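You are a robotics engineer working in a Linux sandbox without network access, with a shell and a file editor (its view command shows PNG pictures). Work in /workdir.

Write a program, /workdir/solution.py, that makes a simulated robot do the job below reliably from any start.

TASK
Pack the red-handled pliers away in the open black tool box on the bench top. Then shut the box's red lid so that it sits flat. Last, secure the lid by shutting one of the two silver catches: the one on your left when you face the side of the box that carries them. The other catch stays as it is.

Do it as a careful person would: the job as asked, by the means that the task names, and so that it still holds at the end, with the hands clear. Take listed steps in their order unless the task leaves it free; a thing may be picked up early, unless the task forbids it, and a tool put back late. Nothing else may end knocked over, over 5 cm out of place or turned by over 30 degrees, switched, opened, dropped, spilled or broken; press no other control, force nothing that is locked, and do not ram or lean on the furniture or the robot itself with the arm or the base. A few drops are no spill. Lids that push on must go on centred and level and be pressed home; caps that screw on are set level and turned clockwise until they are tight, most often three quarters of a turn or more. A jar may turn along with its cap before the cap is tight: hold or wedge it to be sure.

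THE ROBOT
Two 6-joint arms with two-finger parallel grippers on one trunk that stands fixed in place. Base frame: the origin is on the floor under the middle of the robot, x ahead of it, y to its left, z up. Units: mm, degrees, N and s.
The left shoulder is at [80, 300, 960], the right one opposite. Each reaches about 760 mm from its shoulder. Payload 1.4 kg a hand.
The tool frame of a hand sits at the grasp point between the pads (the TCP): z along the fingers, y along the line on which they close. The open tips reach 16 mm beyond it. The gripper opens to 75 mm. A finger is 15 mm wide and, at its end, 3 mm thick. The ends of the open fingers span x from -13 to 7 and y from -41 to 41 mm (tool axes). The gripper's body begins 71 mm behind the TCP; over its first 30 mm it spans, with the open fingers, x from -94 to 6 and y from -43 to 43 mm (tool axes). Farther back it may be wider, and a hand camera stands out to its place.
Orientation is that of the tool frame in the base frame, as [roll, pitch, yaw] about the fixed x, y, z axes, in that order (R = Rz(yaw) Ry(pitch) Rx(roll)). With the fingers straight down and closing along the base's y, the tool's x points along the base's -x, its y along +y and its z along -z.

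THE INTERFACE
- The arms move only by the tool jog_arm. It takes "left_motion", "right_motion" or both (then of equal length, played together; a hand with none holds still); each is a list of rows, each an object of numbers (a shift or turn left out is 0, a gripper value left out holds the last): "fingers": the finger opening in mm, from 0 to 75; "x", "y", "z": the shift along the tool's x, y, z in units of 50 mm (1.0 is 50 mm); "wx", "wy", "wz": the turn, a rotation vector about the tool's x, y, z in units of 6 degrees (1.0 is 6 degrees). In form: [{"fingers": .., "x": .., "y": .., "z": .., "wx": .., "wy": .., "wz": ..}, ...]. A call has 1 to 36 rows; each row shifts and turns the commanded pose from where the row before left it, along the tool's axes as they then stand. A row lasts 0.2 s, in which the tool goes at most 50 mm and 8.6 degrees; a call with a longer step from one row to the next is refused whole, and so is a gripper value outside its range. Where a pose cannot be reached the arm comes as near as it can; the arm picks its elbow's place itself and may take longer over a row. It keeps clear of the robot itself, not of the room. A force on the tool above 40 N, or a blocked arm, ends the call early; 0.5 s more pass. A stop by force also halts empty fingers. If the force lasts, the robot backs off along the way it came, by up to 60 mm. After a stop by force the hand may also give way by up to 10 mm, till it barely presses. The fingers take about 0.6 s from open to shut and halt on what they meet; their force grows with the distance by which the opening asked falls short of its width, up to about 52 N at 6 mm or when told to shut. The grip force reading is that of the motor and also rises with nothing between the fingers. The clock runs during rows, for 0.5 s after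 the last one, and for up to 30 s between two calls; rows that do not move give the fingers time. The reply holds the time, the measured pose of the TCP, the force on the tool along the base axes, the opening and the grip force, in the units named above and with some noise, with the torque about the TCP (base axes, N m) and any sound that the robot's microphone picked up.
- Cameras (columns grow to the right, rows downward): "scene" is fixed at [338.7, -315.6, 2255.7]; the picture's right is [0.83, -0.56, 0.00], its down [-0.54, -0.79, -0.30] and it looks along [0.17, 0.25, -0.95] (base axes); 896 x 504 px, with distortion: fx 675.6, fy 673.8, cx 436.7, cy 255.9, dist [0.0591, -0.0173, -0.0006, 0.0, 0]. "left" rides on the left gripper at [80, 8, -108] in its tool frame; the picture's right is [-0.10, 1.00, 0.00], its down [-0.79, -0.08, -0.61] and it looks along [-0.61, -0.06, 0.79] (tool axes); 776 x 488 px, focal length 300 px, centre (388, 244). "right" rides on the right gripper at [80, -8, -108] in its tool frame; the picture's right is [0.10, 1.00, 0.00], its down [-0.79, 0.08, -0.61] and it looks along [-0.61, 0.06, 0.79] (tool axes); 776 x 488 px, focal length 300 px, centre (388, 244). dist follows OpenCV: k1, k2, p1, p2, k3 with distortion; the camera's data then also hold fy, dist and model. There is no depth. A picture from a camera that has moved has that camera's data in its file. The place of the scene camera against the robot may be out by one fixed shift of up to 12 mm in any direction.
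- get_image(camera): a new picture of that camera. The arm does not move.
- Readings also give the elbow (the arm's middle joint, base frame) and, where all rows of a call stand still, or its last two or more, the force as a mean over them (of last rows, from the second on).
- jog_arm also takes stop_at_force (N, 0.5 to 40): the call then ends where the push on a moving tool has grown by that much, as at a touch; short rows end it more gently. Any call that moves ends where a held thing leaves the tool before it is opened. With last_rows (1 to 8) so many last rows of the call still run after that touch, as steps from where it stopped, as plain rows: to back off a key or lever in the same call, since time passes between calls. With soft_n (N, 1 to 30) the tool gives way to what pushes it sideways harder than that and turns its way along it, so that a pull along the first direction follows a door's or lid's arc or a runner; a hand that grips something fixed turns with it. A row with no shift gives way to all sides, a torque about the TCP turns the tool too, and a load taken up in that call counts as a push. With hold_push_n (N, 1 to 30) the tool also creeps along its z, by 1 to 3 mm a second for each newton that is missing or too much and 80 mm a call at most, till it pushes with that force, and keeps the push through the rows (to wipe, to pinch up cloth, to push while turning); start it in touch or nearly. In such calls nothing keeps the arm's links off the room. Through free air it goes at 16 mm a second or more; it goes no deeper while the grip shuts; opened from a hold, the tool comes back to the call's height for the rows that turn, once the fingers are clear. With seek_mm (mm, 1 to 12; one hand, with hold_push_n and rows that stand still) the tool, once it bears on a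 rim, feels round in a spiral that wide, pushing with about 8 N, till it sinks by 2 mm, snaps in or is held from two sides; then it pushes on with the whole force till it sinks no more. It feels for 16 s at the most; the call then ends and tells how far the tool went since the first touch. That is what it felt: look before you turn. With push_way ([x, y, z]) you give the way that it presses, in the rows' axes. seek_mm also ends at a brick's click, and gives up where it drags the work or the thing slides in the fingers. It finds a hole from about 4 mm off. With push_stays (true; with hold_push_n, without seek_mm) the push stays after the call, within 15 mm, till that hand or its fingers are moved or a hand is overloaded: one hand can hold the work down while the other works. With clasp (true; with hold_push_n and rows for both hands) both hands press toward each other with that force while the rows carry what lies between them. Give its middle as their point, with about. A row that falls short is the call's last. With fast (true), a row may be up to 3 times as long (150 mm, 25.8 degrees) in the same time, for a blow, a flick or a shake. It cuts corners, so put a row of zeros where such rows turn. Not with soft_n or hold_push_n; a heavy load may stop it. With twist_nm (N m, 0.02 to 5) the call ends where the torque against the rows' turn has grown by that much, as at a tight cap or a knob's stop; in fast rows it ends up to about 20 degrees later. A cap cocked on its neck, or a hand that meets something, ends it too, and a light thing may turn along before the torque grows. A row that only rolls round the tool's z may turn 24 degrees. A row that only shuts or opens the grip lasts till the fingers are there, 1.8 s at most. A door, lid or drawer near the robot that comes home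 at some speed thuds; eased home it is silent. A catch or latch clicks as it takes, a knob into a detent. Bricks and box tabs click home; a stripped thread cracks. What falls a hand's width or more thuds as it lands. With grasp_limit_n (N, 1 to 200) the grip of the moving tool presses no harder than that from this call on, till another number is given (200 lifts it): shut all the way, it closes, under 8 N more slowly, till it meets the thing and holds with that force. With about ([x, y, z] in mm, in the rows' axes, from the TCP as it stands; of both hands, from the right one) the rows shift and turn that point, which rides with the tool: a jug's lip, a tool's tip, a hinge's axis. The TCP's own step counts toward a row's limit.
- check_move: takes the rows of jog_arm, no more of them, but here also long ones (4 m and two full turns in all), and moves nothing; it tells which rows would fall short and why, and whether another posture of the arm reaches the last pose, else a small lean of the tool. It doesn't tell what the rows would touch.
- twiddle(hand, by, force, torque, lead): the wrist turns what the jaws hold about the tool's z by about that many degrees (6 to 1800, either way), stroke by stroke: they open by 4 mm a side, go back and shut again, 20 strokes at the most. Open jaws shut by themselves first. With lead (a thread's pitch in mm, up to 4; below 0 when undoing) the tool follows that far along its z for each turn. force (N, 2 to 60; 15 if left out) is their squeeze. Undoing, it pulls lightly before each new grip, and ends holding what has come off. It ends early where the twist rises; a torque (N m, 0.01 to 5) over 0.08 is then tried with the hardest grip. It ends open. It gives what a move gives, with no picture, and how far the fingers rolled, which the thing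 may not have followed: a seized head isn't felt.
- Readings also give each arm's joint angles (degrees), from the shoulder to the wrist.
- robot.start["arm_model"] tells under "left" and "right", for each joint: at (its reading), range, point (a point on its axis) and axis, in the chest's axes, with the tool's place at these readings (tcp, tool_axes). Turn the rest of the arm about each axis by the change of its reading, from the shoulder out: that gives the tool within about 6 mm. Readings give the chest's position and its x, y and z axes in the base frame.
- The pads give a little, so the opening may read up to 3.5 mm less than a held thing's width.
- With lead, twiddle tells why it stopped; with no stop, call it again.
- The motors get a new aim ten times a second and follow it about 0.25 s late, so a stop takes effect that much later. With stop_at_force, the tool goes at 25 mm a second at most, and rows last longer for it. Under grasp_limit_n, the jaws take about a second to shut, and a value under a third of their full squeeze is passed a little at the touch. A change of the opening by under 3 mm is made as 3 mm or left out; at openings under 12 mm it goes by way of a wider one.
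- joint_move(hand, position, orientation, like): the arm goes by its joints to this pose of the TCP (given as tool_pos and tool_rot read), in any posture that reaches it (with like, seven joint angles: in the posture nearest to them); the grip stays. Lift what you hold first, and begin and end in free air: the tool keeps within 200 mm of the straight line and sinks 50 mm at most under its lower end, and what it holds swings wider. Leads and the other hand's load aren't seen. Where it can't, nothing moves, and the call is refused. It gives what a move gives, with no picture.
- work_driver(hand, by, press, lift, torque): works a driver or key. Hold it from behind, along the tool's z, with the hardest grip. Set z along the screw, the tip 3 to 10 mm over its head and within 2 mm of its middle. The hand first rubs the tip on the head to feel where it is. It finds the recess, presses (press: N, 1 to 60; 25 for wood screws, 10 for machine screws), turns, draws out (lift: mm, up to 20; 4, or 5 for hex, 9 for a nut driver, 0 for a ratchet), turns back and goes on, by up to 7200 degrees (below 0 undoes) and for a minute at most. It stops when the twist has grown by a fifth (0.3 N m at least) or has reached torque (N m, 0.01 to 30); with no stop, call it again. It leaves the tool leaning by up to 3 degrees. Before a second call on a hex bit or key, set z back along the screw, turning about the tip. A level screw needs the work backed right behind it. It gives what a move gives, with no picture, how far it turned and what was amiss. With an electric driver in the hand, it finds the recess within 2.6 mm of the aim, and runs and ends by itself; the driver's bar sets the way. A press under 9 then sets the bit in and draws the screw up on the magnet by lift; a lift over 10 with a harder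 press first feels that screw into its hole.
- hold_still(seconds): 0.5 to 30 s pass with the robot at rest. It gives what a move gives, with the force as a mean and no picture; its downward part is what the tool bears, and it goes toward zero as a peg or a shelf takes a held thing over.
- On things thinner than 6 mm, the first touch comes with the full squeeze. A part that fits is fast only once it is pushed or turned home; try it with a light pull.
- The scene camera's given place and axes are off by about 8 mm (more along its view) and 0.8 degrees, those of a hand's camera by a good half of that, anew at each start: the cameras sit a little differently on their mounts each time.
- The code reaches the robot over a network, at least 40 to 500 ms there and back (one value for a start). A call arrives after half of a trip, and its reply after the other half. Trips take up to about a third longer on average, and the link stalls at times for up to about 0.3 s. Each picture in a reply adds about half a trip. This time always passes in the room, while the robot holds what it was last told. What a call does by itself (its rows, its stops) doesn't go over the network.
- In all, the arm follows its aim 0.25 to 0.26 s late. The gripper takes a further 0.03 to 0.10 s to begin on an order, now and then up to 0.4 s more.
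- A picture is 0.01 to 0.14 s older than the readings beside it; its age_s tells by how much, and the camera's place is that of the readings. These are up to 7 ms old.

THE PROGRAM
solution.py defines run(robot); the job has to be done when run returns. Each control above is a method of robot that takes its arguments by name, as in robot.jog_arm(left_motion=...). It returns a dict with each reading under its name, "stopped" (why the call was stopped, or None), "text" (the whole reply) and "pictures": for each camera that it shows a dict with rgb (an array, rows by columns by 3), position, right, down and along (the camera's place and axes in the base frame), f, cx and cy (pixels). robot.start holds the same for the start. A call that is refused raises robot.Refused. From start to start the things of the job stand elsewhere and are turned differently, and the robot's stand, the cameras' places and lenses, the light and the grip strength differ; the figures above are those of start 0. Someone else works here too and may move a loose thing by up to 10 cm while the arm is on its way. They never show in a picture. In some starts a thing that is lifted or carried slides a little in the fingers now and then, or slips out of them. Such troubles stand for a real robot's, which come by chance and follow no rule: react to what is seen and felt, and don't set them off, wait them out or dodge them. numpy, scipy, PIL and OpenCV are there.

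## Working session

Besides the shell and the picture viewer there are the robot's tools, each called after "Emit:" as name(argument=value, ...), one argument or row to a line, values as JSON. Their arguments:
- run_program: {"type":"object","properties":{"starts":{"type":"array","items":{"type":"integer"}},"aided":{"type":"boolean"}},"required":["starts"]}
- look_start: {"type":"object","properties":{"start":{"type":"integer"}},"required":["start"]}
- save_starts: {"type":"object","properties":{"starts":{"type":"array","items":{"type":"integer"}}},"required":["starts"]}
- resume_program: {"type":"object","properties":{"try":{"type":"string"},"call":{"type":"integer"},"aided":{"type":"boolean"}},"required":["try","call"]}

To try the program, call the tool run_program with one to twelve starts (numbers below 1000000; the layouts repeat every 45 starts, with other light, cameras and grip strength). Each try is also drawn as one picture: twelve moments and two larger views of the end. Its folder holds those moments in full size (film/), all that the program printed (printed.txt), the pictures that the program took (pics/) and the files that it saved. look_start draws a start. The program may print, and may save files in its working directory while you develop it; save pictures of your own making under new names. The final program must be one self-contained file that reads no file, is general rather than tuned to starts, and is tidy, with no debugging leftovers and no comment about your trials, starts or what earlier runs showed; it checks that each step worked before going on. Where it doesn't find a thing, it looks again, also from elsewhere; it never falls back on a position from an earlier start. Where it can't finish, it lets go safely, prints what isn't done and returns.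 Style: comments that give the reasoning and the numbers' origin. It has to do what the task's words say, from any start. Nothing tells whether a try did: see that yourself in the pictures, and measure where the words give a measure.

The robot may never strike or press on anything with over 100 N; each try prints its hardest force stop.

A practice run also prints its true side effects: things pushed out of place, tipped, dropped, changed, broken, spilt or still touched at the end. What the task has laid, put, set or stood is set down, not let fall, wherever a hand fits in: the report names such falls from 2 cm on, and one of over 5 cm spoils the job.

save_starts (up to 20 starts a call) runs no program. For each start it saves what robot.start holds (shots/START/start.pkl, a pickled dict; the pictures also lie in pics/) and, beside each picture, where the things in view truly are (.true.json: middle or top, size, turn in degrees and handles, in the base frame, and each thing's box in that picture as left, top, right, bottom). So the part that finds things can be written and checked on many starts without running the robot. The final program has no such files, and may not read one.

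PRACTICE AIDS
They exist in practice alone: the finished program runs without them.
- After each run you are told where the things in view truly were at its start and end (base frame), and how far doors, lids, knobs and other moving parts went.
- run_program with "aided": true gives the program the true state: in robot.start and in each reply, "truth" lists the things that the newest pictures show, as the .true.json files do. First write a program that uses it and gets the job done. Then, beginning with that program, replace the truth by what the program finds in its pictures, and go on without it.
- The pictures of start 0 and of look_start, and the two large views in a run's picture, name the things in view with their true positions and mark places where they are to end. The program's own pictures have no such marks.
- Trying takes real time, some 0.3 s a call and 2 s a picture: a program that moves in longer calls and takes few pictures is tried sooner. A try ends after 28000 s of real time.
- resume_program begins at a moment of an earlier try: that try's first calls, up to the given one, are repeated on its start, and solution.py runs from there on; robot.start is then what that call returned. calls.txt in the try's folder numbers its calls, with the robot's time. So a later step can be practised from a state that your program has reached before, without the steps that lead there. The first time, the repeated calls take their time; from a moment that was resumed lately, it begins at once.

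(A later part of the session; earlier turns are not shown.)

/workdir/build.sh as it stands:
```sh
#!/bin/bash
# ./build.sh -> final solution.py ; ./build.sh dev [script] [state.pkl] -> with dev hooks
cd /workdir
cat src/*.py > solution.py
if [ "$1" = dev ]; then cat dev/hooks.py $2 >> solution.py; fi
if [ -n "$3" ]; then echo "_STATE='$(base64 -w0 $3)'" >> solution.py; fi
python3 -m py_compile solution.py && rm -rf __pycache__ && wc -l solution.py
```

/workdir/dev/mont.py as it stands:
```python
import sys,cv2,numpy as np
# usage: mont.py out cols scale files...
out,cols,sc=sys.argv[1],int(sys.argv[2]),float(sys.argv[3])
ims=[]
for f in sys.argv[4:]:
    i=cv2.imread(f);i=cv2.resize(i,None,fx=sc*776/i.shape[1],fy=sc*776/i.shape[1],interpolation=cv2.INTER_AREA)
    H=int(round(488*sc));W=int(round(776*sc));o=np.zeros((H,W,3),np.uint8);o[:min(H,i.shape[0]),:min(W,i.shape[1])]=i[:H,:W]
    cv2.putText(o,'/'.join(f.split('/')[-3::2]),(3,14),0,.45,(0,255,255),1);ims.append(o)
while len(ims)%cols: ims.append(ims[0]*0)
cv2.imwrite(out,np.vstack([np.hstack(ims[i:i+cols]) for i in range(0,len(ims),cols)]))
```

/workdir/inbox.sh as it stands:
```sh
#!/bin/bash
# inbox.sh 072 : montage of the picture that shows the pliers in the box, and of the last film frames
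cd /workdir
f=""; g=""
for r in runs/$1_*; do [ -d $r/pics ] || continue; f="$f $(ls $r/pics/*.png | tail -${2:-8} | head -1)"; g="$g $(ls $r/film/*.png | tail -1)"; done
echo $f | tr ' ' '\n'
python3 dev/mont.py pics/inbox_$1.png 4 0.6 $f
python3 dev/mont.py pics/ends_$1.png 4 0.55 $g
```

```bash
cd /workdir; grep "^==\| pliers \|truth" runs/081_start1007/dbg.txt | cut -c1-170 | head -24; echo; awk '/== .*press_catch/{f=1} f{print}' runs/081_start76/dbg.txt | cut -c1-170 | awk '/truth/{exit} {print}'; echo; grep -A12 "== press_catch" runs/081_start76/dbg.txt | tail -12 | cut -c1-170
```

```text
 #28 pliers True (85, 92) tries 8 [ 730.9 -249.    46.9] 1 [([745.0, -241.0, 868.0], 46.0)]
 #30 pliers True (83, 92) tries 1 [ 733.2 -241.3   46.3] 0 [([745.0, -241.0, 868.0], 46.0)]
== nudge #30 [ -1 -64   1   0  40] [  0.  40. -45.]
 #42 truth pliers@[810, -237, 868]/103.0/1 x lid=105.0 catch=90.0 ol box@[694, 160, 921]/-17.0/0
 #44 pliers True (79, 86) tries 9 [ 769.6 -236.8   79.8] 10 [([810.0, -237.0, 868.0], 103.0)]
== nudge #44 [  1 -44  -1   0  95] [  0.  48. -90.]
 #52 truth pliers@[745, -223, 868]/69.0/1 x lid=105.0 catch=90.0 ol box@[694, 160, 921]/-17.0/0
 #54 pliers True (66, 77) tries 1 [ 714.5 -215.    53. ] 22 [([745.0, -223.0, 868.0], 69.0)]
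== nudge #54 [ -1 -64   1   0  40] [  0.  40. -65.]
 #62 truth pliers@[734, -214, 868]/60.0/1 x lid=105.0 catch=90.0 ol box@[694, 160, 921]/-17.0/0
 #64 pliers True (71, 77) tries 1 [ 709.  -208.6   56.5] 7 [([734.0, -214.0, 868.0], 60.0)]
== nudge #64 [ -1 -64   1   0  40] [  0.  40. -45.]
 #75 truth pliers@[730, -212, 868]/54.0/1 x lid=105.0 catch=90.0 ol box@[694, 160, 921]/-17.0/0
 #77 pliers True (84, 92) tries 1 [ 707.1 -206.2   52.7] 1 [([730.0, -212.0, 868.0], 54.0)]
== nudge #77 [ -1 -64   1   0  40] [  0.  40. -45.]
 #85 truth pliers@[723, -211, 868]/31.0/1 x lid=105.0 catch=90.0 ol box@[694, 160, 921]/-17.0/0
 #87 pliers True (85, 92) tries 1 [ 705.7 -202.    30.7] 0 [([723.0, -211.0, 868.0], 31.0)]
== pick_up #87 [-46.   0.  38.   0.]
 #90 pliers True (74, 92) tries 1 [ 705.5 -202.4   31.3] 0 [([723.0, -211.0, 868.0], 31.0)]
 #100 truth pliers@[710, -212, 898]/32.0/0 x lid=105.0 catch=90.0 ol box@[694, 160, 921]/-17.0/0
== hand_over #100  0 
 #105 see_load True 76 92 [76, 77, 79] moved [ 0.  -0.8 -0.3  0.3 -2.   1.5] pliers at [ 598.8 -168.9  962.9]
 #106 truth pliers@[623, -170, 965]/89.0/65 x lid=105.0 catch=90.0 ol box@[694, 160, 921]/-17.0/0
 #108 see_load True 69 92 [69] moved [-0.3 -1.3  0.3  0.5 -2.1  0.4] pliers at [ 599.  -169.6  964.6]

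== press_catch #106 [15.  69.9 90.2 28.5 93.2]
   #107 t=264 r to [ 696.6  -83.  1010.1] err [ 1.1 -0.3 -9.7] dq [-0.   0.8  0.2 -0.2  0.2  0.1] F [2.1, 1.0, -1.7] w 0.0 
   #108 t=268 r to [ 682.7  -62.3 1011.8] err [  1.1  -2.8 -13.6] dq [-0.3  1.3 -0.5  1.1 -0.6 -0. ] F [9.6, -1.9, -2.8] w 0.0 ('push', [-1.0, 1.0, 0.0])
   #109 t=270 r to [ 697.   -83.6 1020.9] err [ 1.2 -0.3 -0.1] dq [-0.   0.6 -1.2  0.7  0.2 -0. ] F [6.9, 1.7, 0.6] w 0.0 
   #110 t=273 r to [ 683.2  -62.9 1022.7] err [  2.2  -4.  -17.2] dq [-0.3  0.6  1.6  0.   0.4 -0.1] F [-2.5, -2.4, -1.9] w 0.0 ('push', [-1.0, 1.0, 0.0])
   #111 t=275 r to [ 697.2  -83.9 1026. ] err [  3.4   0.1 -13.3] dq [-0.   3.4 -5.1  4.   0.   0.2] F [7.0, 1.1, -0.2] w 0.0 
   #112 t=278 r to [ 683.4  -63.2 1027.7] err [  1.4  -2.  -25.9] dq [-0.2  1.6  1.2  0.2 -0.1 -0.3] F [-7.8, -3.3, -3.7] w 0.0 ('push', [-1.0, 1.0, 0.0])
   #113 t=281 r to [ 697.5  -84.4 1034. ] err [  2.3  -0.9 -10.6] dq [-0.1  1.3 -0.9  1.   0.2 -0. ] F [10.0, 1.8, -1.5] w 0.0 
   #114 t=284 r to [ 683.7  -63.7 1035.7] err [ -0.8   4.8 -11.9] dq [ 0.4  1.   0.   0.4 -0.1 -0. ] F [-0.4, -0.3, -2.2] w 0.0 ('push', [-1.0, 1.0, 0.0])
   #115 t=286 r to [ 682.9  -58.8 1023.8] err [-9.8 13.7  3.6] dq [ 1.2 -0.  -0.3 -0.6 -1.6 -0. ] F [-1.6, -2.0, -0.7] w 0.0 ('push', [-3.0, 4.0, 0.0])

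   #137 t=331 r to [ 693.7  -92.7 1010. ] err [  1.3   0.7 -11.8] dq [ 0.1  1.1  0.1 -0.2  0.3  0. ] F [0.6, -0.1, -1.0] w 0.0 
   #138 t=334 r to [ 680.1  -71.8 1011.7] err [  0.5   0.8 -13.1] dq [ 0.1  1.2 -0.1  0.4 -0.1  0.2] F [9.6, -0.4, -2.7] w 0.0 ('push', [-1.0, 1.0, 0.0])
   #139 t=337 r to [ 694.1  -93.3 1020.4] err [ 0.2 -0.2  4.3] dq [-0.  -0.3 -0.3  0.4  0.1 -0.1] F [6.5, -0.3, 1.4] w 0.0 
   #140 t=340 r to [ 680.5  -72.4 1022.2] err [ 0.7  0.8 -8.3] dq [ 0.1  0.9 -0.3  0.4 -0.  -0.1] F [9.0, -0.8, -1.6] w 0.0 ('push', [-1.0, 1.0, 0.0])
   #141 t=342 r to [ 681.2  -71.5 1013.8] err [-0.6  2.1  1.5] dq [ 0.2 -0.1  0.  -0.3  0.1  0. ] F [6.0, -4.0, -0.1] w 0.0 ('push', [-3.0, 4.0, 0.0])
   #142 ['left', 'right'] STOP/TEXT None ['heard: click']
   #142 squeeze ('left', 12, array([-111.9,   89.7,  160.2])) ('right', 10, array([-105.3, -128.1,  151.8]))
 #143 truth x lid=-0.0 catch=0.1 ol box@[699, 116, 921]/33.0/0
 #144 truth x lid=-0.0 catch=0.1 ol box@[699, 116, 921]/33.0/0
   #145 t=347 r to [ 679.5  -66.5 1011.2] err [ 1.4 -1.4  0.3] dq [-0.1 -0.1  0.4 -0.8  0.5  0. ] F [0.2, -0.2, -1.6] w 0.0 
   #146 t=350 r to [ 657.1 -111.2 1009.3] err [ 1.6  0.5 -7. ] dq [ 0.1  1.1 -0.3 -0.8  0.3  0.4] F [6.8, 0.8, -1.4] w 0.0 
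   #147 t=351 l to [ 552.3  134.2 1030.1] err [0.3 0.5 1.6] dq [-0.1 -0.  -0.3  0.3  0.   0. ] F [-0.4, 1.3, 0.0] w 49.5 
```

```bash
cd /workdir; ./build.sh && awk 'length>120{print FILENAME": "FNR}' solution.py; grep -n -i "trial\|start [0-9]\|earlier run\|debug\|truth\|open(\|imwrite\|pickle\|TODO" solution.py | head; cp solution.py old/final_082.py; cp -r src old/src_082; md5sum solution.py
```

```text
1884 solution.py
95b01c6fcab6557c0058d68a026437cb  solution.py
```

Emit:
run_program(
  starts=[2025,2026,2027,2028,2029,2030,2031,2032,2033,2034,2048,2049],
)

```text
start 2025: the program ran to its end; ended at 273 s after 103 calls; force stops 0; side effects: none; picture: runs/082_start2025/film.png
truly, at the start (base frame, mm): pliers middle [610.0, -237.0, 868.0], turned -150.0 degrees; tool box top [677.0, -31.0, 863.0], turned 4.0 degrees; tool box lid middle [665.0, 144.0, 1078.0], turned to 105.0 degrees (shut 0.0, open 105.0); tool box left catch middle [575.0, -181.0, 939.0], turned to 90.0 degrees (shut 0.0, open 90.0); rubber mallet middle [600.0, 500.0, 889.0], turned -80.0 degrees; oily hose clamp middle [630.0, -426.0, 866.0], turned 0.0 degrees; oily hose clamp middle [630.0, -556.0, 866.0], turned 0.0 degrees; tool box middle [677.0, -31.0, 921.0], turned 4.0 degrees; steel angle bracket middle [810.0, 283.0, 885.0], turned -70.0 degrees; greasy bearing middle [550.0, -700.0, 866.0], turned 0.0 degrees; tool box right catch middle [799.0, -166.0, 939.0], turned to 90.0 degrees (shut 0.0, open 90.0)
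truly, at the end (base frame, mm): tool box lid middle [677.0, -35.0, 1026.0], turned to -0.0 degrees (shut 0.0, open 105.0); tool box left catch middle [574.0, -159.0, 986.0], turned to 0.0 degrees (shut 0.0, open 90.0); rubber mallet middle [600.0, 500.0, 889.0], turned -80.0 degrees; oily hose clamp middle [630.0, -426.0, 866.0], turned 0.0 degrees; oily hose clamp middle [630.0, -556.0, 866.0], turned 0.0 degrees
truly, parts that move: tool box lid turns from 0 (shut) to 105 (open) degrees: 105 at the start, -0 to 105 on the way, -0 at the end; tool box left catch turns from 0 (shut) to 90 (open) degrees: 90 at the start, -0 to 90 on the way, 0 at the end; tool box right catch turns from 0 (shut) to 90 (open) degrees: 90 at the start, 90 to 90 on the way, 90 at the end; ultrasonic bath timer knob turns from 0 (shut) to 270 (open) degrees: 0 at the start, 0 to 0 on the way, 0 at the end; ultrasonic bath power button slides from 0 (shut) to 2 (open) mm: -0 at the start, -0 to -0 on the way, -0 at the end

start 2026: the program ran to its end; ended at 330 s after 120 calls; force stops 0; side effects: none; picture: runs/082_start2026/film.png
truly, at the start (base frame, mm): pliers middle [684.0, -76.0, 868.0], turned 1.0 degrees; tool box top [708.0, 163.0, 863.0], turned 2.0 degrees; tool box lid middle [701.0, 338.0, 1078.0], turned to 105.0 degrees (shut 0.0, open 105.0); tool box left catch middle [602.0, 15.0, 939.0], turned to 90.0 degrees (shut 0.0, open 90.0); oily hose clamp middle [630.0, -376.0, 866.0], turned 0.0 degrees; oily hose clamp middle [630.0, -506.0, 866.0], turned 0.0 degrees; rubber mallet middle [600.0, 550.0, 889.0], turned -80.0 degrees; greasy bearing middle [550.0, -650.0, 866.0], turned 0.0 degrees; tool box middle [708.0, 163.0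, 921.0], turned 2.0 degrees
truly, at the end (base frame, mm): tool box lid middle [708.0, 159.0, 1026.0], turned to -0.0 degrees (shut 0.0, open 105.0); tool box left catch middle [601.0, 38.0, 986.0], turned to 0.0 degrees (shut 0.0, open 90.0); rubber mallet middle [600.0, 550.0, 889.0], turned -80.0 degrees; oily hose clamp middle [630.0, -376.0, 866.0], turned 0.0 degrees; oily hose clamp middle [630.0, -506.0, 866.0], turned 0.0 degrees; greasy bearing middle [550.0, -650.0, 866.0], turned 0.0 degrees
truly, parts that move: tool box lid turns from 0 (shut) to 105 (open) degrees: 105 at the start, -0 to 105 on the way, -0 at the end; tool box left catch turns from 0 (shut) to 90 (open) degrees: 90 at the start, -0 to 90 on the way, 0 at the end; tool box right catch turns from 0 (shut) to 90 (open) degrees: 90 at the start, 90 to 90 on the way, 90 at the end; ultrasonic bath timer knob turns from 0 (shut) to 270 (open) degrees: 0 at the start, 0 to 0 on the way, 0 at the end; spray bottle trigger turns from 0 (shut) to 20 (open) degrees: -0 at the start, -0 to -0 on the way, -0 at the end

start 2027: the program ran to its end; ended at 477 s after 146 calls; force stops 0; side effects: none; picture: runs/082_start2027/film.png
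truly, at the start (base frame, mm): pliers middle [691.0, -287.0, 868.0], turned -6.0 degrees; tool box top [692.0, -43.0, 863.0], turned 10.0 degrees; tool box lid middle [663.0, 130.0, 1078.0], turned to 105.0 degrees (shut 0.0, open 105.0); tool box left catch middle [605.0, -203.0, 939.0], turned to 90.0 degrees (shut 0.0, open 90.0); rubber mallet middle [650.0, 350.0, 889.0], turned -80.0 degrees; tool box middle [692.0, -43.0, 921.0], turned 10.0 degrees; oily hose clamp middle [680.0, -576.0, 866.0], turned 0.0 degrees; vice screw bar middle [465.0, 700.0, 906.0], turned to -0.0 degrees (shut 0.0, open 200.0); vice jaw middle [540.0, 700.0, 930.0], slid to -0.0 (shut 0.0, open 80.0)
truly, at the end (base frame, mm): tool box lid middle [692.0, -47.0, 1026.0], turned to -0.0 degrees (shut 0.0, open 105.0); tool box left catch middle [601.0, -180.0, 986.0], turned to 0.0 degrees (shut 0.0, open 90.0); rubber mallet middle [650.0, 350.0, 889.0], turned -80.0 degrees; vice screw bar middle [465.0, 700.0, 906.0], turned to -0.0 degrees (shut 0.0, open 200.0)
truly, parts that move: tool box lid turns from 0 (shut) to 105 (open) degrees: 105 at the start, -0 to 105 on the way, -0 at the end; tool box left catch turns from 0 (shut) to 90 (open) degrees: 90 at the start, -0 to 90 on the way, 0 at the end; vice screw bar turns from 0 (shut) to 200 (open) degrees: -0 at the start, -0 to -0 on the way, -0 at the end; vice jaw slides from 0 (shut) to 80 (open) mm: -0 at the start, -0 to -0 on the way, -0 at the end; tool box right catch turns from 0 (shut) to 90 (open) degrees: 90 at the start, 90 to 90 on the way, 90 at the end; ultrasonic bath timer knob turns from 0 (shut) to 270 (open) degrees: 0 at the start, 0 to 0 on the way, 0 at the end

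start 2028: the program ran to its end; ended at 319 s after 111 calls; force stops 0; side effects: none; picture: runs/082_start2028/film.png
truly, at the start (base frame, mm): pliers middle [578.0, -325.0, 868.0], turned 29.0 degrees; tool box top [668.0, 122.0, 863.0], turned -12.0 degrees; tool box lid middle [704.0, 294.0, 1078.0], turned to 105.0 degrees (shut 0.0, open 105.0); tool box left catch middle [529.0, 5.0, 939.0], turned to 90.0 degrees (shut 0.0, open 90.0); oily hose clamp middle [630.0, -476.0, 866.0], turned 0.0 degrees; rubber mallet middle [600.0, 450.0, 889.0], turned -80.0 degrees; oily hose clamp middle [630.0, -606.0, 866.0], turned 0.0 degrees; tool box middle [668.0, 122.0, 921.0], turned -12.0 degrees; tool box right catch middle [748.0, -41.0, 939.0], turned to 90.0 degrees (shut 0.0, open 90.0)
truly, at the end (base frame, mm): tool box lid middle [667.0, 119.0, 1026.0], turned to -0.0 degrees (shut 0.0, open 105.0); tool box left catch middle [534.0, 28.0, 986.0], turned to 0.0 degrees (shut 0.0, open 90.0); rubber mallet middle [600.0, 450.0, 889.0], turned -80.0 degrees; oily hose clamp middle [630.0, -476.0, 866.0], turned 0.0 degrees
truly, parts that move: tool box lid turns from 0 (shut) to 105 (open) degrees: 105 at the start, -0 to 105 on the way, -0 at the end; tool box left catch turns from 0 (shut) to 90 (open) degrees: 90 at the start, -0 to 90 on the way, 0 at the end; tool box right catch turns from 0 (shut) to 90 (open) degrees: 90 at the start, 90 to 90 on the way, 90 at the end; vice jaw slides from 0 (shut) to 80 (open) mm: -0 at the start, -0 to -0 on the way, -0 at the end; vice screw bar turns from 0 (shut) to 200 (open) degrees: -0 at the start, -0 to -0 on the way, -0 at the end; ultrasonic bath timer knob turns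 from 0 (shut) to 270 (open) degrees: 0 at the start, 0 to 0 on the way, 0 at the end

start 2029: the program ran to its end; ended at 321 s after 118 calls; force stops 0; side effects: none; picture: runs/082_start2029/film.png
truly, at the start (base frame, mm): pliers middle [736.0, -249.0, 868.0], turned 96.0 degrees; tool box top [660.0, -19.0, 863.0], turned 0.0 degrees; tool box lid middle [660.0, 156.0, 1078.0], turned to 105.0 degrees (shut 0.0, open 105.0); tool box left catch middle [548.0, -162.0, 939.0], turned to 90.0 degrees (shut 0.0, open 90.0); rubber mallet middle [600.0, 300.0, 889.0], turned -80.0 degrees; vice screw bar middle [415.0, 650.0, 906.0], turned to -0.0 degrees (shut 0.0, open 200.0); vice jaw middle [490.0, 650.0, 930.0], slid to -0.0 (shut 0.0, open 80.0); tool box middle [660.0, -19.0, 921.0], turned 0.0 degrees; tool box right catch middle [772.0, -162.0, 939.0], turned to 90.0 degrees (shut 0.0, open 90.0); oily hose clamp middle [630.0, -626.0, 866.0], turned 0.0 degrees; steel angle bracket middle [810.0, 301.0, 885.0], turned -70.0 degrees
truly, at the end (base frame, mm): tool box lid middle [660.0, -24.0, 1026.0], turned to -0.0 degrees (shut 0.0, open 105.0); tool box left catch middle [549.0, -141.0, 986.0], turned to 0.0 degrees (shut 0.0, open 90.0); vice screw bar middle [415.0, 650.0, 906.0], turned to -0.0 degrees (shut 0.0, open 200.0); rubber mallet middle [600.0, 300.0, 889.0], turned -80.0 degrees; vice jaw middle [490.0, 650.0, 930.0], slid to -0.0 (shut 0.0, open 80.0)
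truly, parts that move: tool box lid turns from 0 (shut) to 105 (open) degrees: 105 at the start, -0 to 105 on the way, -0 at the end; tool box left catch turns from 0 (shut) to 90 (open) degrees: 90 at the start, -0 to 90 on the way, 0 at the end; vice screw bar turns from 0 (shut) to 200 (open) degrees: -0 at the start, -0 to -0 on the way, -0 at the end; vice jaw slides from 0 (shut) to 80 (open) mm: -0 at the start, -0 to -0 on the way, -0 at the end; tool box right catch turns from 0 (shut) to 90 (open) degrees: 90 at the start, 90 to 90 on the way, 90 at the end

start 2030: the program ran to its end; ended at 310 s after 106 calls; force stops 0; side effects: none; picture: runs/082_start2030/film.png
truly, at the start (base frame, mm): pliers middle [605.0, -219.0, 868.0], turned 60.0 degrees; tool box top [676.0, 58.0, 863.0], turned -18.0 degrees; tool box lid middle [731.0, 225.0, 1078.0], turned to 105.0 degrees (shut 0.0, open 105.0); tool box left catch middle [525.0, -43.0, 939.0], turned to 90.0 degrees (shut 0.0, open 90.0); oily hose clamp middle [630.0, -376.0, 866.0], turned 0.0 degrees; oily hose clamp middle [630.0, -506.0, 866.0], turned 0.0 degrees; rubber mallet middle [600.0, 550.0, 889.0], turned -80.0 degrees; greasy bearing middle [550.0, -650.0, 866.0], turned 0.0 degrees; tool box right catch middle [737.0, -113.0, 939.0], turned to 90.0 degrees (shut 0.0, open 90.0); greasy bearing middle [550.0, -710.0, 866.0], turned 0.0 degrees; tool box middle [676.0, 58.0, 921.0], turned -18.0 degrees
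truly, at the end (base frame, mm): tool box lid middle [675.0, 54.0, 1026.0], turned to -0.0 degrees (shut 0.0, open 105.0); tool box left catch middle [532.0, -21.0, 986.0], turned to 0.0 degrees (shut 0.0, open 90.0); rubber mallet middle [600.0, 550.0, 889.0], turned -80.0 degrees; oily hose clamp middle [630.0, -376.0, 866.0], turned 0.0 degrees; oily hose clamp middle [630.0, -506.0, 866.0], turned 0.0 degrees; greasy bearing middle [550.0, -650.0, 866.0], turned 0.0 degrees
truly, parts that move: tool box lid turns from 0 (shut) to 105 (open) degrees: 105 at the start, -0 to 105 on the way, -0 at the end; tool box left catch turns from 0 (shut) to 90 (open) degrees: 90 at the start, -0 to 90 on the way, 0 at the end; tool box right catch turns from 0 (shut) to 90 (open) degrees: 90 at the start, 90 to 90 on the way, 90 at the end; ultrasonic bath timer knob turns from 0 (shut) to 270 (open) degrees: 0 at the start, 0 to 0 on the way, 0 at the end; spray bottle trigger turns from 0 (shut) to 20 (open) degrees: -0 at the start, -0 to -0 on the way, -0 at the end; ultrasonic bath power button slides from 0 (shut) to 2 (open) mm: -0 at the start, -0 to -0 on the way, -0 at the end

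start 2031: the program ran to its end; ended at 340 s after 129 calls; force stops 0; side effects: none; picture: runs/082_start2031/film.png
truly, at the start (base frame, mm): pliers middle [634.0, -146.0, 868.0], turned -62.0 degrees; tool box top [720.0, 82.0, 863.0], turned -6.0 degrees; tool box lid middle [738.0, 257.0, 1078.0], turned to 105.0 degrees (shut 0.0, open 105.0); tool box left catch middle [594.0, -49.0, 939.0], turned to 90.0 degrees (shut 0.0, open 90.0); oily hose clamp middle [680.0, -476.0, 866.0], turned 0.0 degrees; rubber mallet middle [650.0, 450.0, 889.0], turned -80.0 degrees; oily hose clamp middle [680.0, -606.0, 866.0], turned 0.0 degrees
truly, at the end (base frame, mm): tool box lid middle [720.0, 78.0, 1026.0], turned to -0.0 degrees (shut 0.0, open 105.0); tool box left catch middle [596.0, -26.0, 986.0], turned to 0.0 degrees (shut 0.0, open 90.0); rubber mallet middle [650.0, 450.0, 889.0], turned -80.0 degrees
truly, parts that move: tool box lid turns from 0 (shut) to 105 (open) degrees: 105 at the start, -0 to 105 on the way, -0 at the end; tool box left catch turns from 0 (shut) to 90 (open) degrees: 90 at the start, -0 to 90 on the way, 0 at the end; tool box right catch turns from 0 (shut) to 90 (open) degrees: 90 at the start, 90 to 90 on the way, 90 at the end

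start 2032: the program ran to its end; ended at 307 s after 120 calls; force stops 0; side effects: none; picture: runs/082_start2032/film.png
truly, at the start (base frame, mm): pliers middle [759.0, -294.0, 868.0], turned 150.0 degrees; tool box top [717.0, 66.0, 863.0], turned -9.0 degrees; tool box lid middle [746.0, 239.0, 1078.0], turned to 105.0 degrees (shut 0.0, open 105.0); tool box left catch middle [583.0, -57.0, 939.0], turned to 90.0 degrees (shut 0.0, open 90.0); rubber mallet middle [600.0, 400.0, 889.0], turned -80.0 degrees; oily hose clamp middle [630.0, -526.0, 866.0], turned 0.0 degrees; tool box middle [717.0, 66.0, 921.0], turned -9.0 degrees; oily hose clamp middle [630.0, -656.0, 866.0], turned 0.0 degrees
truly, at the end (base frame, mm): tool box lid middle [716.0, 62.0, 1026.0], turned to -0.0 degrees (shut 0.0, open 105.0); tool box left catch middle [587.0, -35.0, 986.0], turned to 0.0 degrees (shut 0.0, open 90.0); rubber mallet middle [600.0, 400.0, 889.0], turned -80.0 degrees; oily hose clamp middle [630.0, -526.0, 866.0], turned 0.0 degrees; vice screw bar middle [415.0, 750.0, 906.0], turned to -0.0 degrees (shut 0.0, open 200.0)
truly, parts that move: tool box lid turns from 0 (shut) to 105 (open) degrees: 105 at the start, -0 to 105 on the way, -0 at the end; tool box left catch turns from 0 (shut) to 90 (open) degrees: 90 at the start, 0 to 90 on the way, 0 at the end; vice jaw slides from 0 (shut) to 80 (open) mm: -0 at the start, -0 to -0 on the way, -0 at the end; vice screw bar turns from 0 (shut) to 200 (open) degrees: -0 at the start, -0 to -0 on the way, -0 at the end; tool box right catch turns from 0 (shut) to 90 (open) degrees: 90 at the start, 90 to 90 on the way, 90 at the end; ultrasonic bath timer knob turns from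 0 (shut) to 270 (open) degrees: 0 at the start, 0 to 0 on the way, 0 at the end

start 2033: the program ran to its end; ended at 320 s after 121 calls; force stops 0; side effects: none; picture: runs/082_start2033/film.png
truly, at the start (base frame, mm): pliers middle [748.0, -181.0, 868.0], turned -82.0 degrees; tool box top [697.0, 152.0, 863.0], turned 1.0 degrees; tool box lid middle [693.0, 327.0, 1078.0], turned to 105.0 degrees (shut 0.0, open 105.0); tool box left catch middle [589.0, 6.0, 939.0], turned to 90.0 degrees (shut 0.0, open 90.0); oily hose clamp middle [680.0, -426.0, 866.0], turned 0.0 degrees; rubber mallet middle [650.0, 500.0, 889.0], turned -80.0 degrees; oily hose clamp middle [680.0, -556.0, 866.0], turned 0.0 degrees; tool box middle [697.0, 152.0, 921.0], turned 1.0 degrees; greasy bearing middle [600.0, -700.0, 866.0], turned 0.0 degrees
truly, at the end (base frame, mm): tool box lid middle [697.0, 149.0, 1026.0], turned to -0.0 degrees (shut 0.0, open 105.0); tool box left catch middle [587.0, 30.0, 986.0], turned to 0.0 degrees (shut 0.0, open 90.0); rubber mallet middle [650.0, 500.0, 889.0], turned -80.0 degrees; oily hose clamp middle [680.0, -426.0, 866.0], turned 0.0 degrees
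truly, parts that move: tool box lid turns from 0 (shut) to 105 (open) degrees: 105 at the start, -0 to 105 on the way, -0 at the end; tool box left catch turns from 0 (shut) to 90 (open) degrees: 90 at the start, -0 to 90 on the way, 0 at the end; tool box right catch turns from 0 (shut) to 90 (open) degrees: 90 at the start, 90 to 90 on the way, 90 at the end; ultrasonic bath timer knob turns from 0 (shut) to 270 (open) degrees: 0 at the start, 0 to 0 on the way, 0 at the end; ultrasonic bath power button slides from 0 (shut) to 2 (open) mm: -0 at the start, -0 to -0 on the way, -0 at the end

start 2034: the program ran to its end; ended at 310 s after 104 calls; force stops 0; side effects: none; picture: runs/082_start2034/film.png
truly, at the start (base frame, mm): pliers middle [591.0, -258.0, 868.0], turned -106.0 degrees; tool box top [667.0, 71.0, 863.0], turned 7.0 degrees; tool box lid middle [645.0, 245.0, 1078.0], turned to 105.0 degrees (shut 0.0, open 105.0); tool box left catch middle [574.0, -85.0, 939.0], turned to 90.0 degrees (shut 0.0, open 90.0); oily hose clamp middle [630.0, -426.0, 866.0], turned 0.0 degrees; rubber mallet middle [600.0, 500.0, 889.0], turned -80.0 degrees; oily hose clamp middle [630.0, -556.0, 866.0], turned 0.0 degrees; tool box middle [667.0, 71.0, 921.0], turned 7.0 degrees
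truly, at the end (base frame, mm): tool box lid middle [667.0, 69.0, 1026.0], turned to -0.0 degrees (shut 0.0, open 105.0); tool box left catch middle [570.0, -61.0, 986.0], turned to 0.0 degrees (shut 0.0, open 90.0); rubber mallet middle [600.0, 500.0, 889.0], turned -80.0 degrees; oily hose clamp middle [630.0, -426.0, 866.0], turned 0.0 degrees
truly, parts that move: tool box lid turns from 0 (shut) to 105 (open) degrees: 105 at the start, -0 to 105 on the way, -0 at the end; tool box left catch turns from 0 (shut) to 90 (open) degrees: 90 at the start, -0 to 90 on the way, 0 at the end; tool box right catch turns from 0 (shut) to 90 (open) degrees: 90 at the start, 90 to 90 on the way, 90 at the end

start 2048: the program ran to its end; ended at 283 s after 102 calls; force stops 0; side effects: none; picture: runs/082_start2048/film.png
truly, at the start (base frame, mm): pliers middle [746.0, -262.0, 868.0], turned 169.0 degrees; tool box top [679.0, -35.0, 863.0], turned -4.0 degrees; tool box lid middle [691.0, 140.0, 1078.0], turned to 105.0 degrees (shut 0.0, open 105.0); tool box left catch middle [558.0, -170.0, 939.0], turned to 90.0 degrees (shut 0.0, open 90.0); rubber mallet middle [600.0, 500.0, 889.0], turned -80.0 degrees; oily hose clamp middle [630.0, -426.0, 866.0], turned 0.0 degrees; oily hose clamp middle [630.0, -556.0, 866.0], turned 0.0 degrees; tool box middle [679.0, -35.0, 921.0], turned -4.0 degrees; tool box right catch middle [781.0, -185.0, 939.0], turned to 90.0 degrees (shut 0.0, open 90.0); steel angle bracket middle [810.0, 350.0, 885.0], turned -70.0 degrees
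truly, at the end (base frame, mm): tool box lid middle [679.0, -38.0, 1026.0], turned to -0.0 degrees (shut 0.0, open 105.0); tool box left catch middle [559.0, -147.0, 986.0], turned to 0.0 degrees (shut 0.0, open 90.0); rubber mallet middle [600.0, 500.0, 889.0], turned -80.0 degrees; oily hose clamp middle [630.0, -426.0, 866.0], turned 0.0 degrees; oily hose clamp middle [630.0, -556.0, 866.0], turned 0.0 degrees
truly, parts that move: tool box lid turns from 0 (shut) to 105 (open) degrees: 105 at the start, -0 to 105 on the way, -0 at the end; tool box left catch turns from 0 (shut) to 90 (open) degrees: 90 at the start, -0 to 90 on the way, 0 at the end; tool box right catch turns from 0 (shut) to 90 (open) degrees: 90 at the start, 90 to 90 on the way, 90 at the end; ultrasonic bath timer knob turns from 0 (shut) to 270 (open) degrees: 0 at the start, 0 to 0 on the way, 0 at the end; ultrasonic bath power button slides from 0 (shut) to 2 (open) mm: -0 at the start, -0 to -0 on the way, -0 at the end

start 2049: the program ran to its end; ended at 288 s after 109 calls; force stops 0; side effects: none; picture: runs/082_start2049/film.png
truly, at the start (base frame, mm): pliers middle [737.0, -442.0, 868.0], turned 87.0 degrees; tool box top [684.0, -38.0, 863.0], turned 5.0 degrees; tool box lid middle [670.0, 137.0, 1078.0], turned to 105.0 degrees (shut 0.0, open 105.0); tool box left catch middle [584.0, -189.0, 939.0], turned to 90.0 degrees (shut 0.0, open 90.0); rubber mallet middle [600.0, 450.0, 889.0], turned -80.0 degrees; greasy bearing middle [550.0, -750.0, 866.0], turned 0.0 degrees; oily hose clamp middle [630.0, -606.0, 866.0], turned 0.0 degrees; oily hose clamp middle [630.0, -476.0, 866.0], turned 0.0 degrees; greasy bearing middle [550.0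, -810.0, 866.0], turned 0.0 degrees; tool box middle [684.0, -38.0, 921.0], turned 5.0 degrees
truly, at the end (base frame, mm): tool box lid middle [684.0, -41.0, 1026.0], turned to -0.0 degrees (shut 0.0, open 105.0); tool box left catch middle [581.0, -166.0, 986.0], turned to 0.0 degrees (shut 0.0, open 90.0); rubber mallet middle [600.0, 450.0, 889.0], turned -80.0 degrees; oily hose clamp middle [630.0, -476.0, 866.0], turned 0.0 degrees
truly, parts that move: tool box lid turns from 0 (shut) to 105 (open) degrees: 105 at the start, -0 to 105 on the way, -0 at the end; tool box left catch turns from 0 (shut) to 90 (open) degrees: 90 at the start, -0 to 90 on the way, 0 at the end; tool box right catch turns from 0 (shut) to 90 (open) degrees: 90 at the start, 90 to 90 on the way, 90 at the end; ultrasonic bath timer knob turns from 0 (shut) to 270 (open) degrees: 0 at the start, 0 to 0 on the way, 0 at the end; spray bottle trigger turns from 0 (shut) to 20 (open) degrees: -0 at the start, -0 to -0 on the way, -0 at the end; ultrasonic bath power button slides from 0 (shut) to 2 (open) mm: -0 at the start, -0 to -0 on the way, -0 at the end
```

```bash
cd /workdir; md5sum solution.py old/final_082.py runs/082_start2025/solution.py; for r in runs/082_*; do [ -d $r/pics ] || continue; echo "== $r: $(cat $r/printed.txt 2>/dev/null | head -3)"; ls $r/pics | grep png | tail -n +12 | tr '\n' ' ' | sed -e 's/.png//g' -e 's/_left/l/g' -e 's/_right/r/g' -e 's/_scene/S/g'; echo; done; ./inbox.sh 082 >/dev/null
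```

```text
95b01c6fcab6557c0058d68a026437cb  solution.py
95b01c6fcab6557c0058d68a026437cb  old/final_082.py
95b01c6fcab6557c0058d68a026437cb  runs/082_start2025/solution.py
== runs/082_start2025: 
029S 032r 036r 039r 043r 052r 053r 075r 079l 080l 084l 085S 099l 100l 104l 109r 
== runs/082_start2026: 
030S 033r 045r 049r 061r 062l 065l 077l 080l 081l 099l 102l 103l 106l 121l 122l 125l 131r 
== runs/082_start2027: 
032S 035r 048r 061r 073r 078S 081r 086S 089r 100r 103r 112r 113r 130r 132r 134S 136l 137l 141l 153l 154l 158l 163r 
== runs/082_start2028: 
030S 033r 037r 050r 051l 054l 069l 070l 091l 093l 094l 098l 112l 113l 117l 123r 
== runs/082_start2029: 
029S 032r 047r 065r 069r 077r 078r 096r 099l 100l 104l 117l 118l 121l 127r 
== runs/082_start2030: 
031S 034r 038r 051r 052l 055l 070l 071l 088l 091l 092l 095l 108l 109l 113l 119r 
== runs/082_start2031: 
029r 032r 035r 038S 041r 054r 058r 070r 071l 073l 087l 088l 089S 108l 110l 113S 115l 116l 119l 120S 134l 135l 138l 145r 
== runs/082_start2032: 
030S 033r 048r 052r 064r 065l 068l 080l 081l 083S 104l 107l 108l 111l 125l 126l 129l 136r 
== runs/082_start2033: 
029S 032r 047r 051r 064r 065l 068l 080l 081l 098l 101l 102l 105l 120l 121l 124l 131r 
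== runs/082_start2034: 
031S 034r 038r 041r 045r 055r 056r 074r 078l 079l 083l 097l 098l 102l 103S 110r 
== runs/082_start2048: 
030S 033r 037r 052r 053r 071r 074r 077S 079l 080l 084l 098l 099l 103l 111r 
== runs/082_start2049: 
029S 032r 045r 049r 063r 064r 082r 086l 087l 091l 105l 106l 110l 117r 
```

```bash
cd /workdir && md5sum solution.py old/final_082.py && ls && cat inbox.sh && ls runs 2>/dev/null | tail -5; wc -l solution.py
```

```text
95b01c6fcab6557c0058d68a026437cb  solution.py
95b01c6fcab6557c0058d68a026437cb  old/final_082.py
build.sh
dev
ev.sh
inbox.sh
lg.sh
old
pics
pl.sh
press.sh
runs
sh2.sh
shots
show.sh
solution.py
src
start0
summ.py
summ2.py
#!/bin/bash
# inbox.sh 072 : montage of the picture that shows the pliers in the box, and of the last film frames
cd /workdir
f=""; g=""
for r in runs/$1_*; do [ -d $r/pics ] || continue; f="$f $(ls $r/pics/*.png | tail -${2:-8} | head -1)"; g="$g $(ls $r/film/*.png | tail -1)"; done
echo $f | tr ' ' '\n'
python3 dev/mont.py pics/inbox_$1.png 4 0.6 $f
python3 dev/mont.py pics/ends_$1.png 4 0.55 $g
082_start2032
082_start2033
082_start2034
082_start2048
082_start2049
1884 solution.py
```

View /workdir/pics/inbox_082.png

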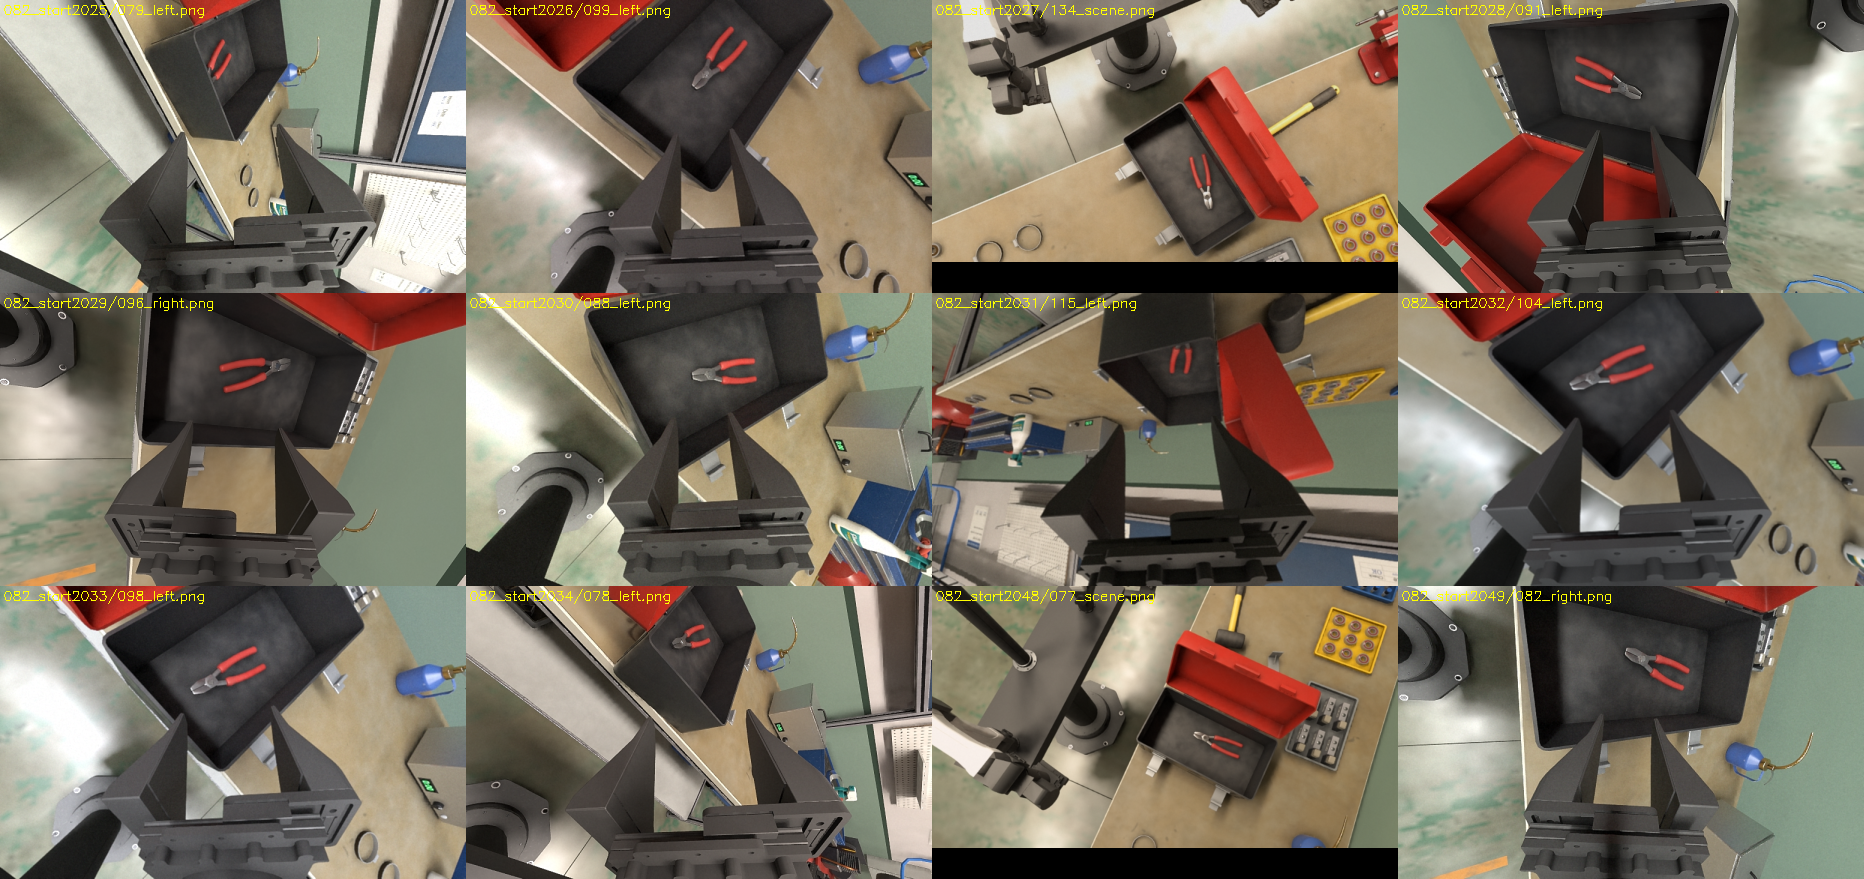

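View /workdir/pics/ends_082.png

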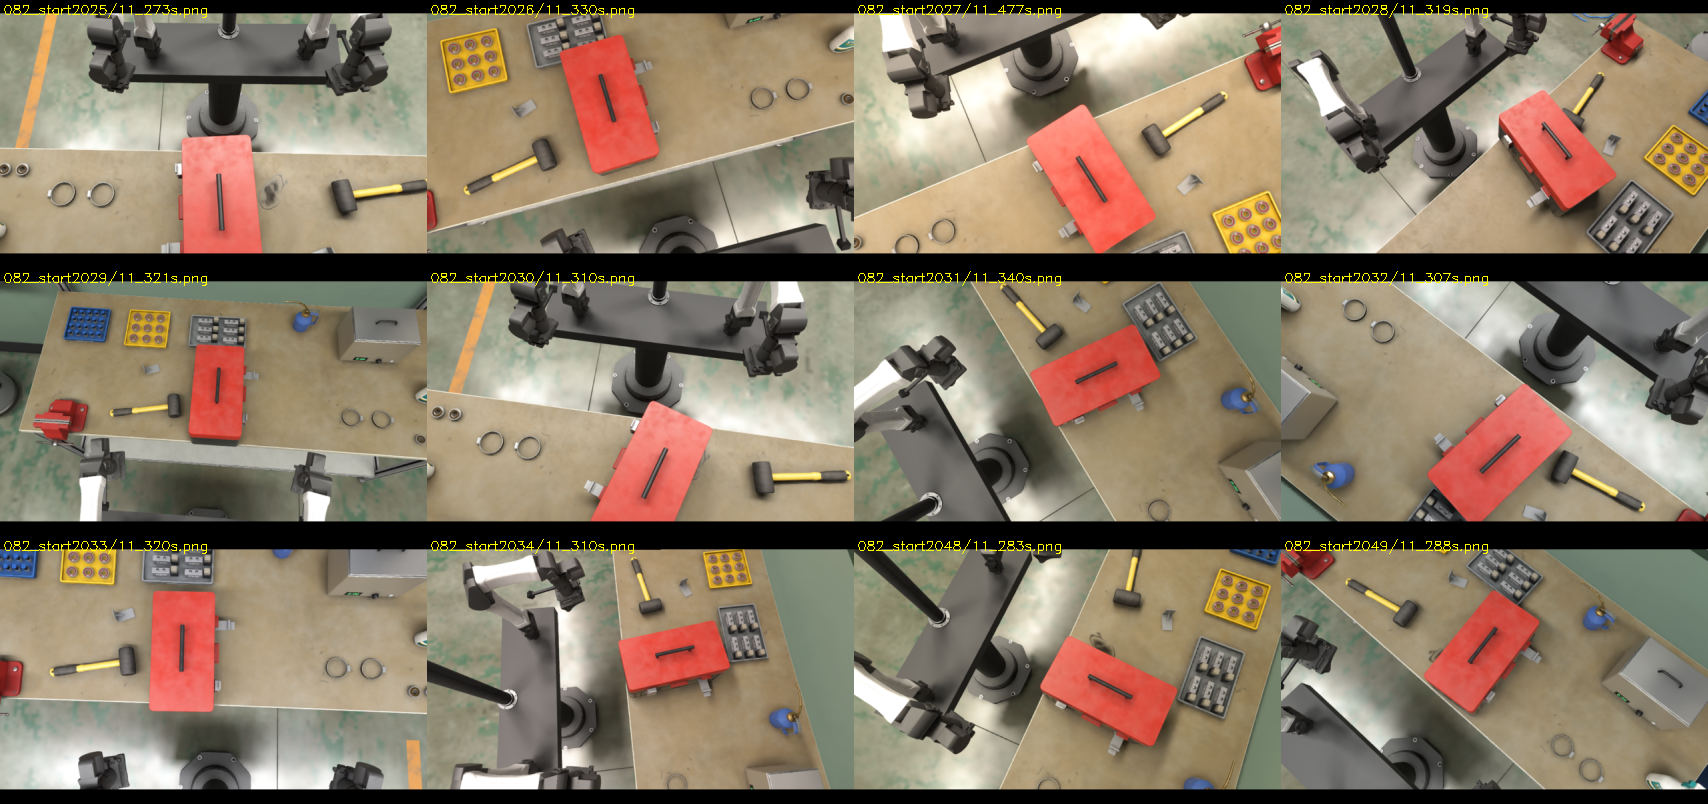

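```bash
cd /workdir && ls runs/082_start2027 runs/082_start2027/pics | tr '\n' ' '; echo; sed -n 60,140p runs/082_start2027/calls.txt | cut -c1-200
```

```text
runs/082_start2027: calls.txt film film.png pics printed.txt solution.py  runs/082_start2027/pics: 000_left.json 000_left.png 000_right.json 000_right.png 000_scene.json 000_scene.png 001_scene.json 001_scene.png 005_scene.json 005_scene.png 010_left.json 010_left.png 014_left.json 014_left.png 017_left.json 017_left.png 023_right.json 023_right.png 026_right.json 026_right.png 029_right.json 029_right.png 032_scene.json 032_scene.png 035_right.json 035_right.png 048_right.json 048_right.png 061_right.json 061_right.png 073_right.json 073_right.png 078_scene.json 078_scene.png 081_right.json 081_right.png 086_scene.json 086_scene.png 089_right.json 089_right.png 100_right.json 100_right.png 103_right.json 103_right.png 112_right.json 112_right.png 113_right.json 113_right.png 130_right.json 130_right.png 132_right.json 132_right.png 134_scene.json 134_scene.png 136_left.json 136_left.png 137_left.json 137_left.png 141_left.json 141_left.png 153_left.json 153_left.png 154_left.json 154_left.png 158_left.json 158_left.png 163_right.json 163_right.png 
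60 215.1 s jog_arm
61 215.5 s get_image
62 230.0 s jog_arm
63 230.4 s get_image
64 234.7 s jog_arm
65 239.7 s jog_arm
66 242.2 s jog_arm
67 244.4 s jog_arm
68 247.1 s jog_arm
69 249.6 s jog_arm
70 252.1 s jog_arm
71 256.6 s jog_arm
72 257.0 s get_image
73 262.1 s jog_arm
74 268.3 s jog_arm
75 268.7 s get_image
76 274.3 s jog_arm
77 277.1 s jog_arm
78 279.2 s jog_arm
79 280.9 s jog_arm
80 284.0 s jog_arm
81 292.6 s jog_arm
82 293.0 s get_image
83 295.5 s get_image
84 297.8 s jog_arm
85 299.8 s jog_arm
86 302.3 s jog_arm
87 304.6 s jog_arm
88 306.9 s jog_arm
89 309.3 s jog_arm
90 311.6 s jog_arm
91 313.9 s jog_arm
92 316.6 s jog_arm
93 318.1 s jog_arm
94 320.3 s jog_arm
95 322.6 s jog_arm
96 328.7 s jog_arm
97 332.7 s jog_arm
98 333.1 s get_image
99 337.7 s jog_arm
100 338.1 s get_image
101 345.1 s jog_arm
102 345.5 s get_image
103 355.4 s jog_arm
104 355.9 s get_image
105 356.7 s get_image
106 360.3 s jog_arm
107 365.8 s jog_arm
108 366.2 s get_image
109 368.7 s jog_arm
110 371.0 s jog_arm
111 374.1 s jog_arm
112 380.0 s jog_arm
113 382.3 s jog_arm
114 385.9 s jog_arm
115 387.8 s jog_arm
116 390.7 s jog_arm
117 396.8 s jog_arm
118 400.9 s jog_arm
119 401.4 s get_image
120 402.2 s get_image
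121 406.1 s jog_arm
122 413.8 s jog_arm
123 414.2 s get_image
124 417.9 s jog_arm
125 420.5 s jog_arm
126 423.4 s jog_arm
127 428.2 s jog_arm
128 428.6 s get_image
129 431.9 s jog_arm
130 436.2 s jog_arm
131 438.6 s jog_arm
132 440.5 s jog_arm
133 443.6 s jog_arm
134 446.1 s jog_arm
135 449.1 s jog_arm
136 451.0 s jog_arm
137 454.7 s jog_arm
138 457.8 s jog_arm
139 459.6 s jog_arm
140 462.3 s jog_arm
```

```bash
cd /workdir && python3 dev/mont.py pics/q2027.png 4 0.55 $(ls runs/082_start2027/pics/*.png | awk -F/ '{n=substr($NF,1,3)+0; if (n>=55 && n<=134) print}') ; python3 dev/mont.py pics/q2031.png 4 0.55 runs/082_start2031/pics/{108_left,110_left,113_scene}.png runs/082_start2048/pics/{071_right,074_right,077_scene}.png runs/082_start2025/pics/075_right.png runs/082_start2034/pics/074_right.png
```

```text
(no output)
```

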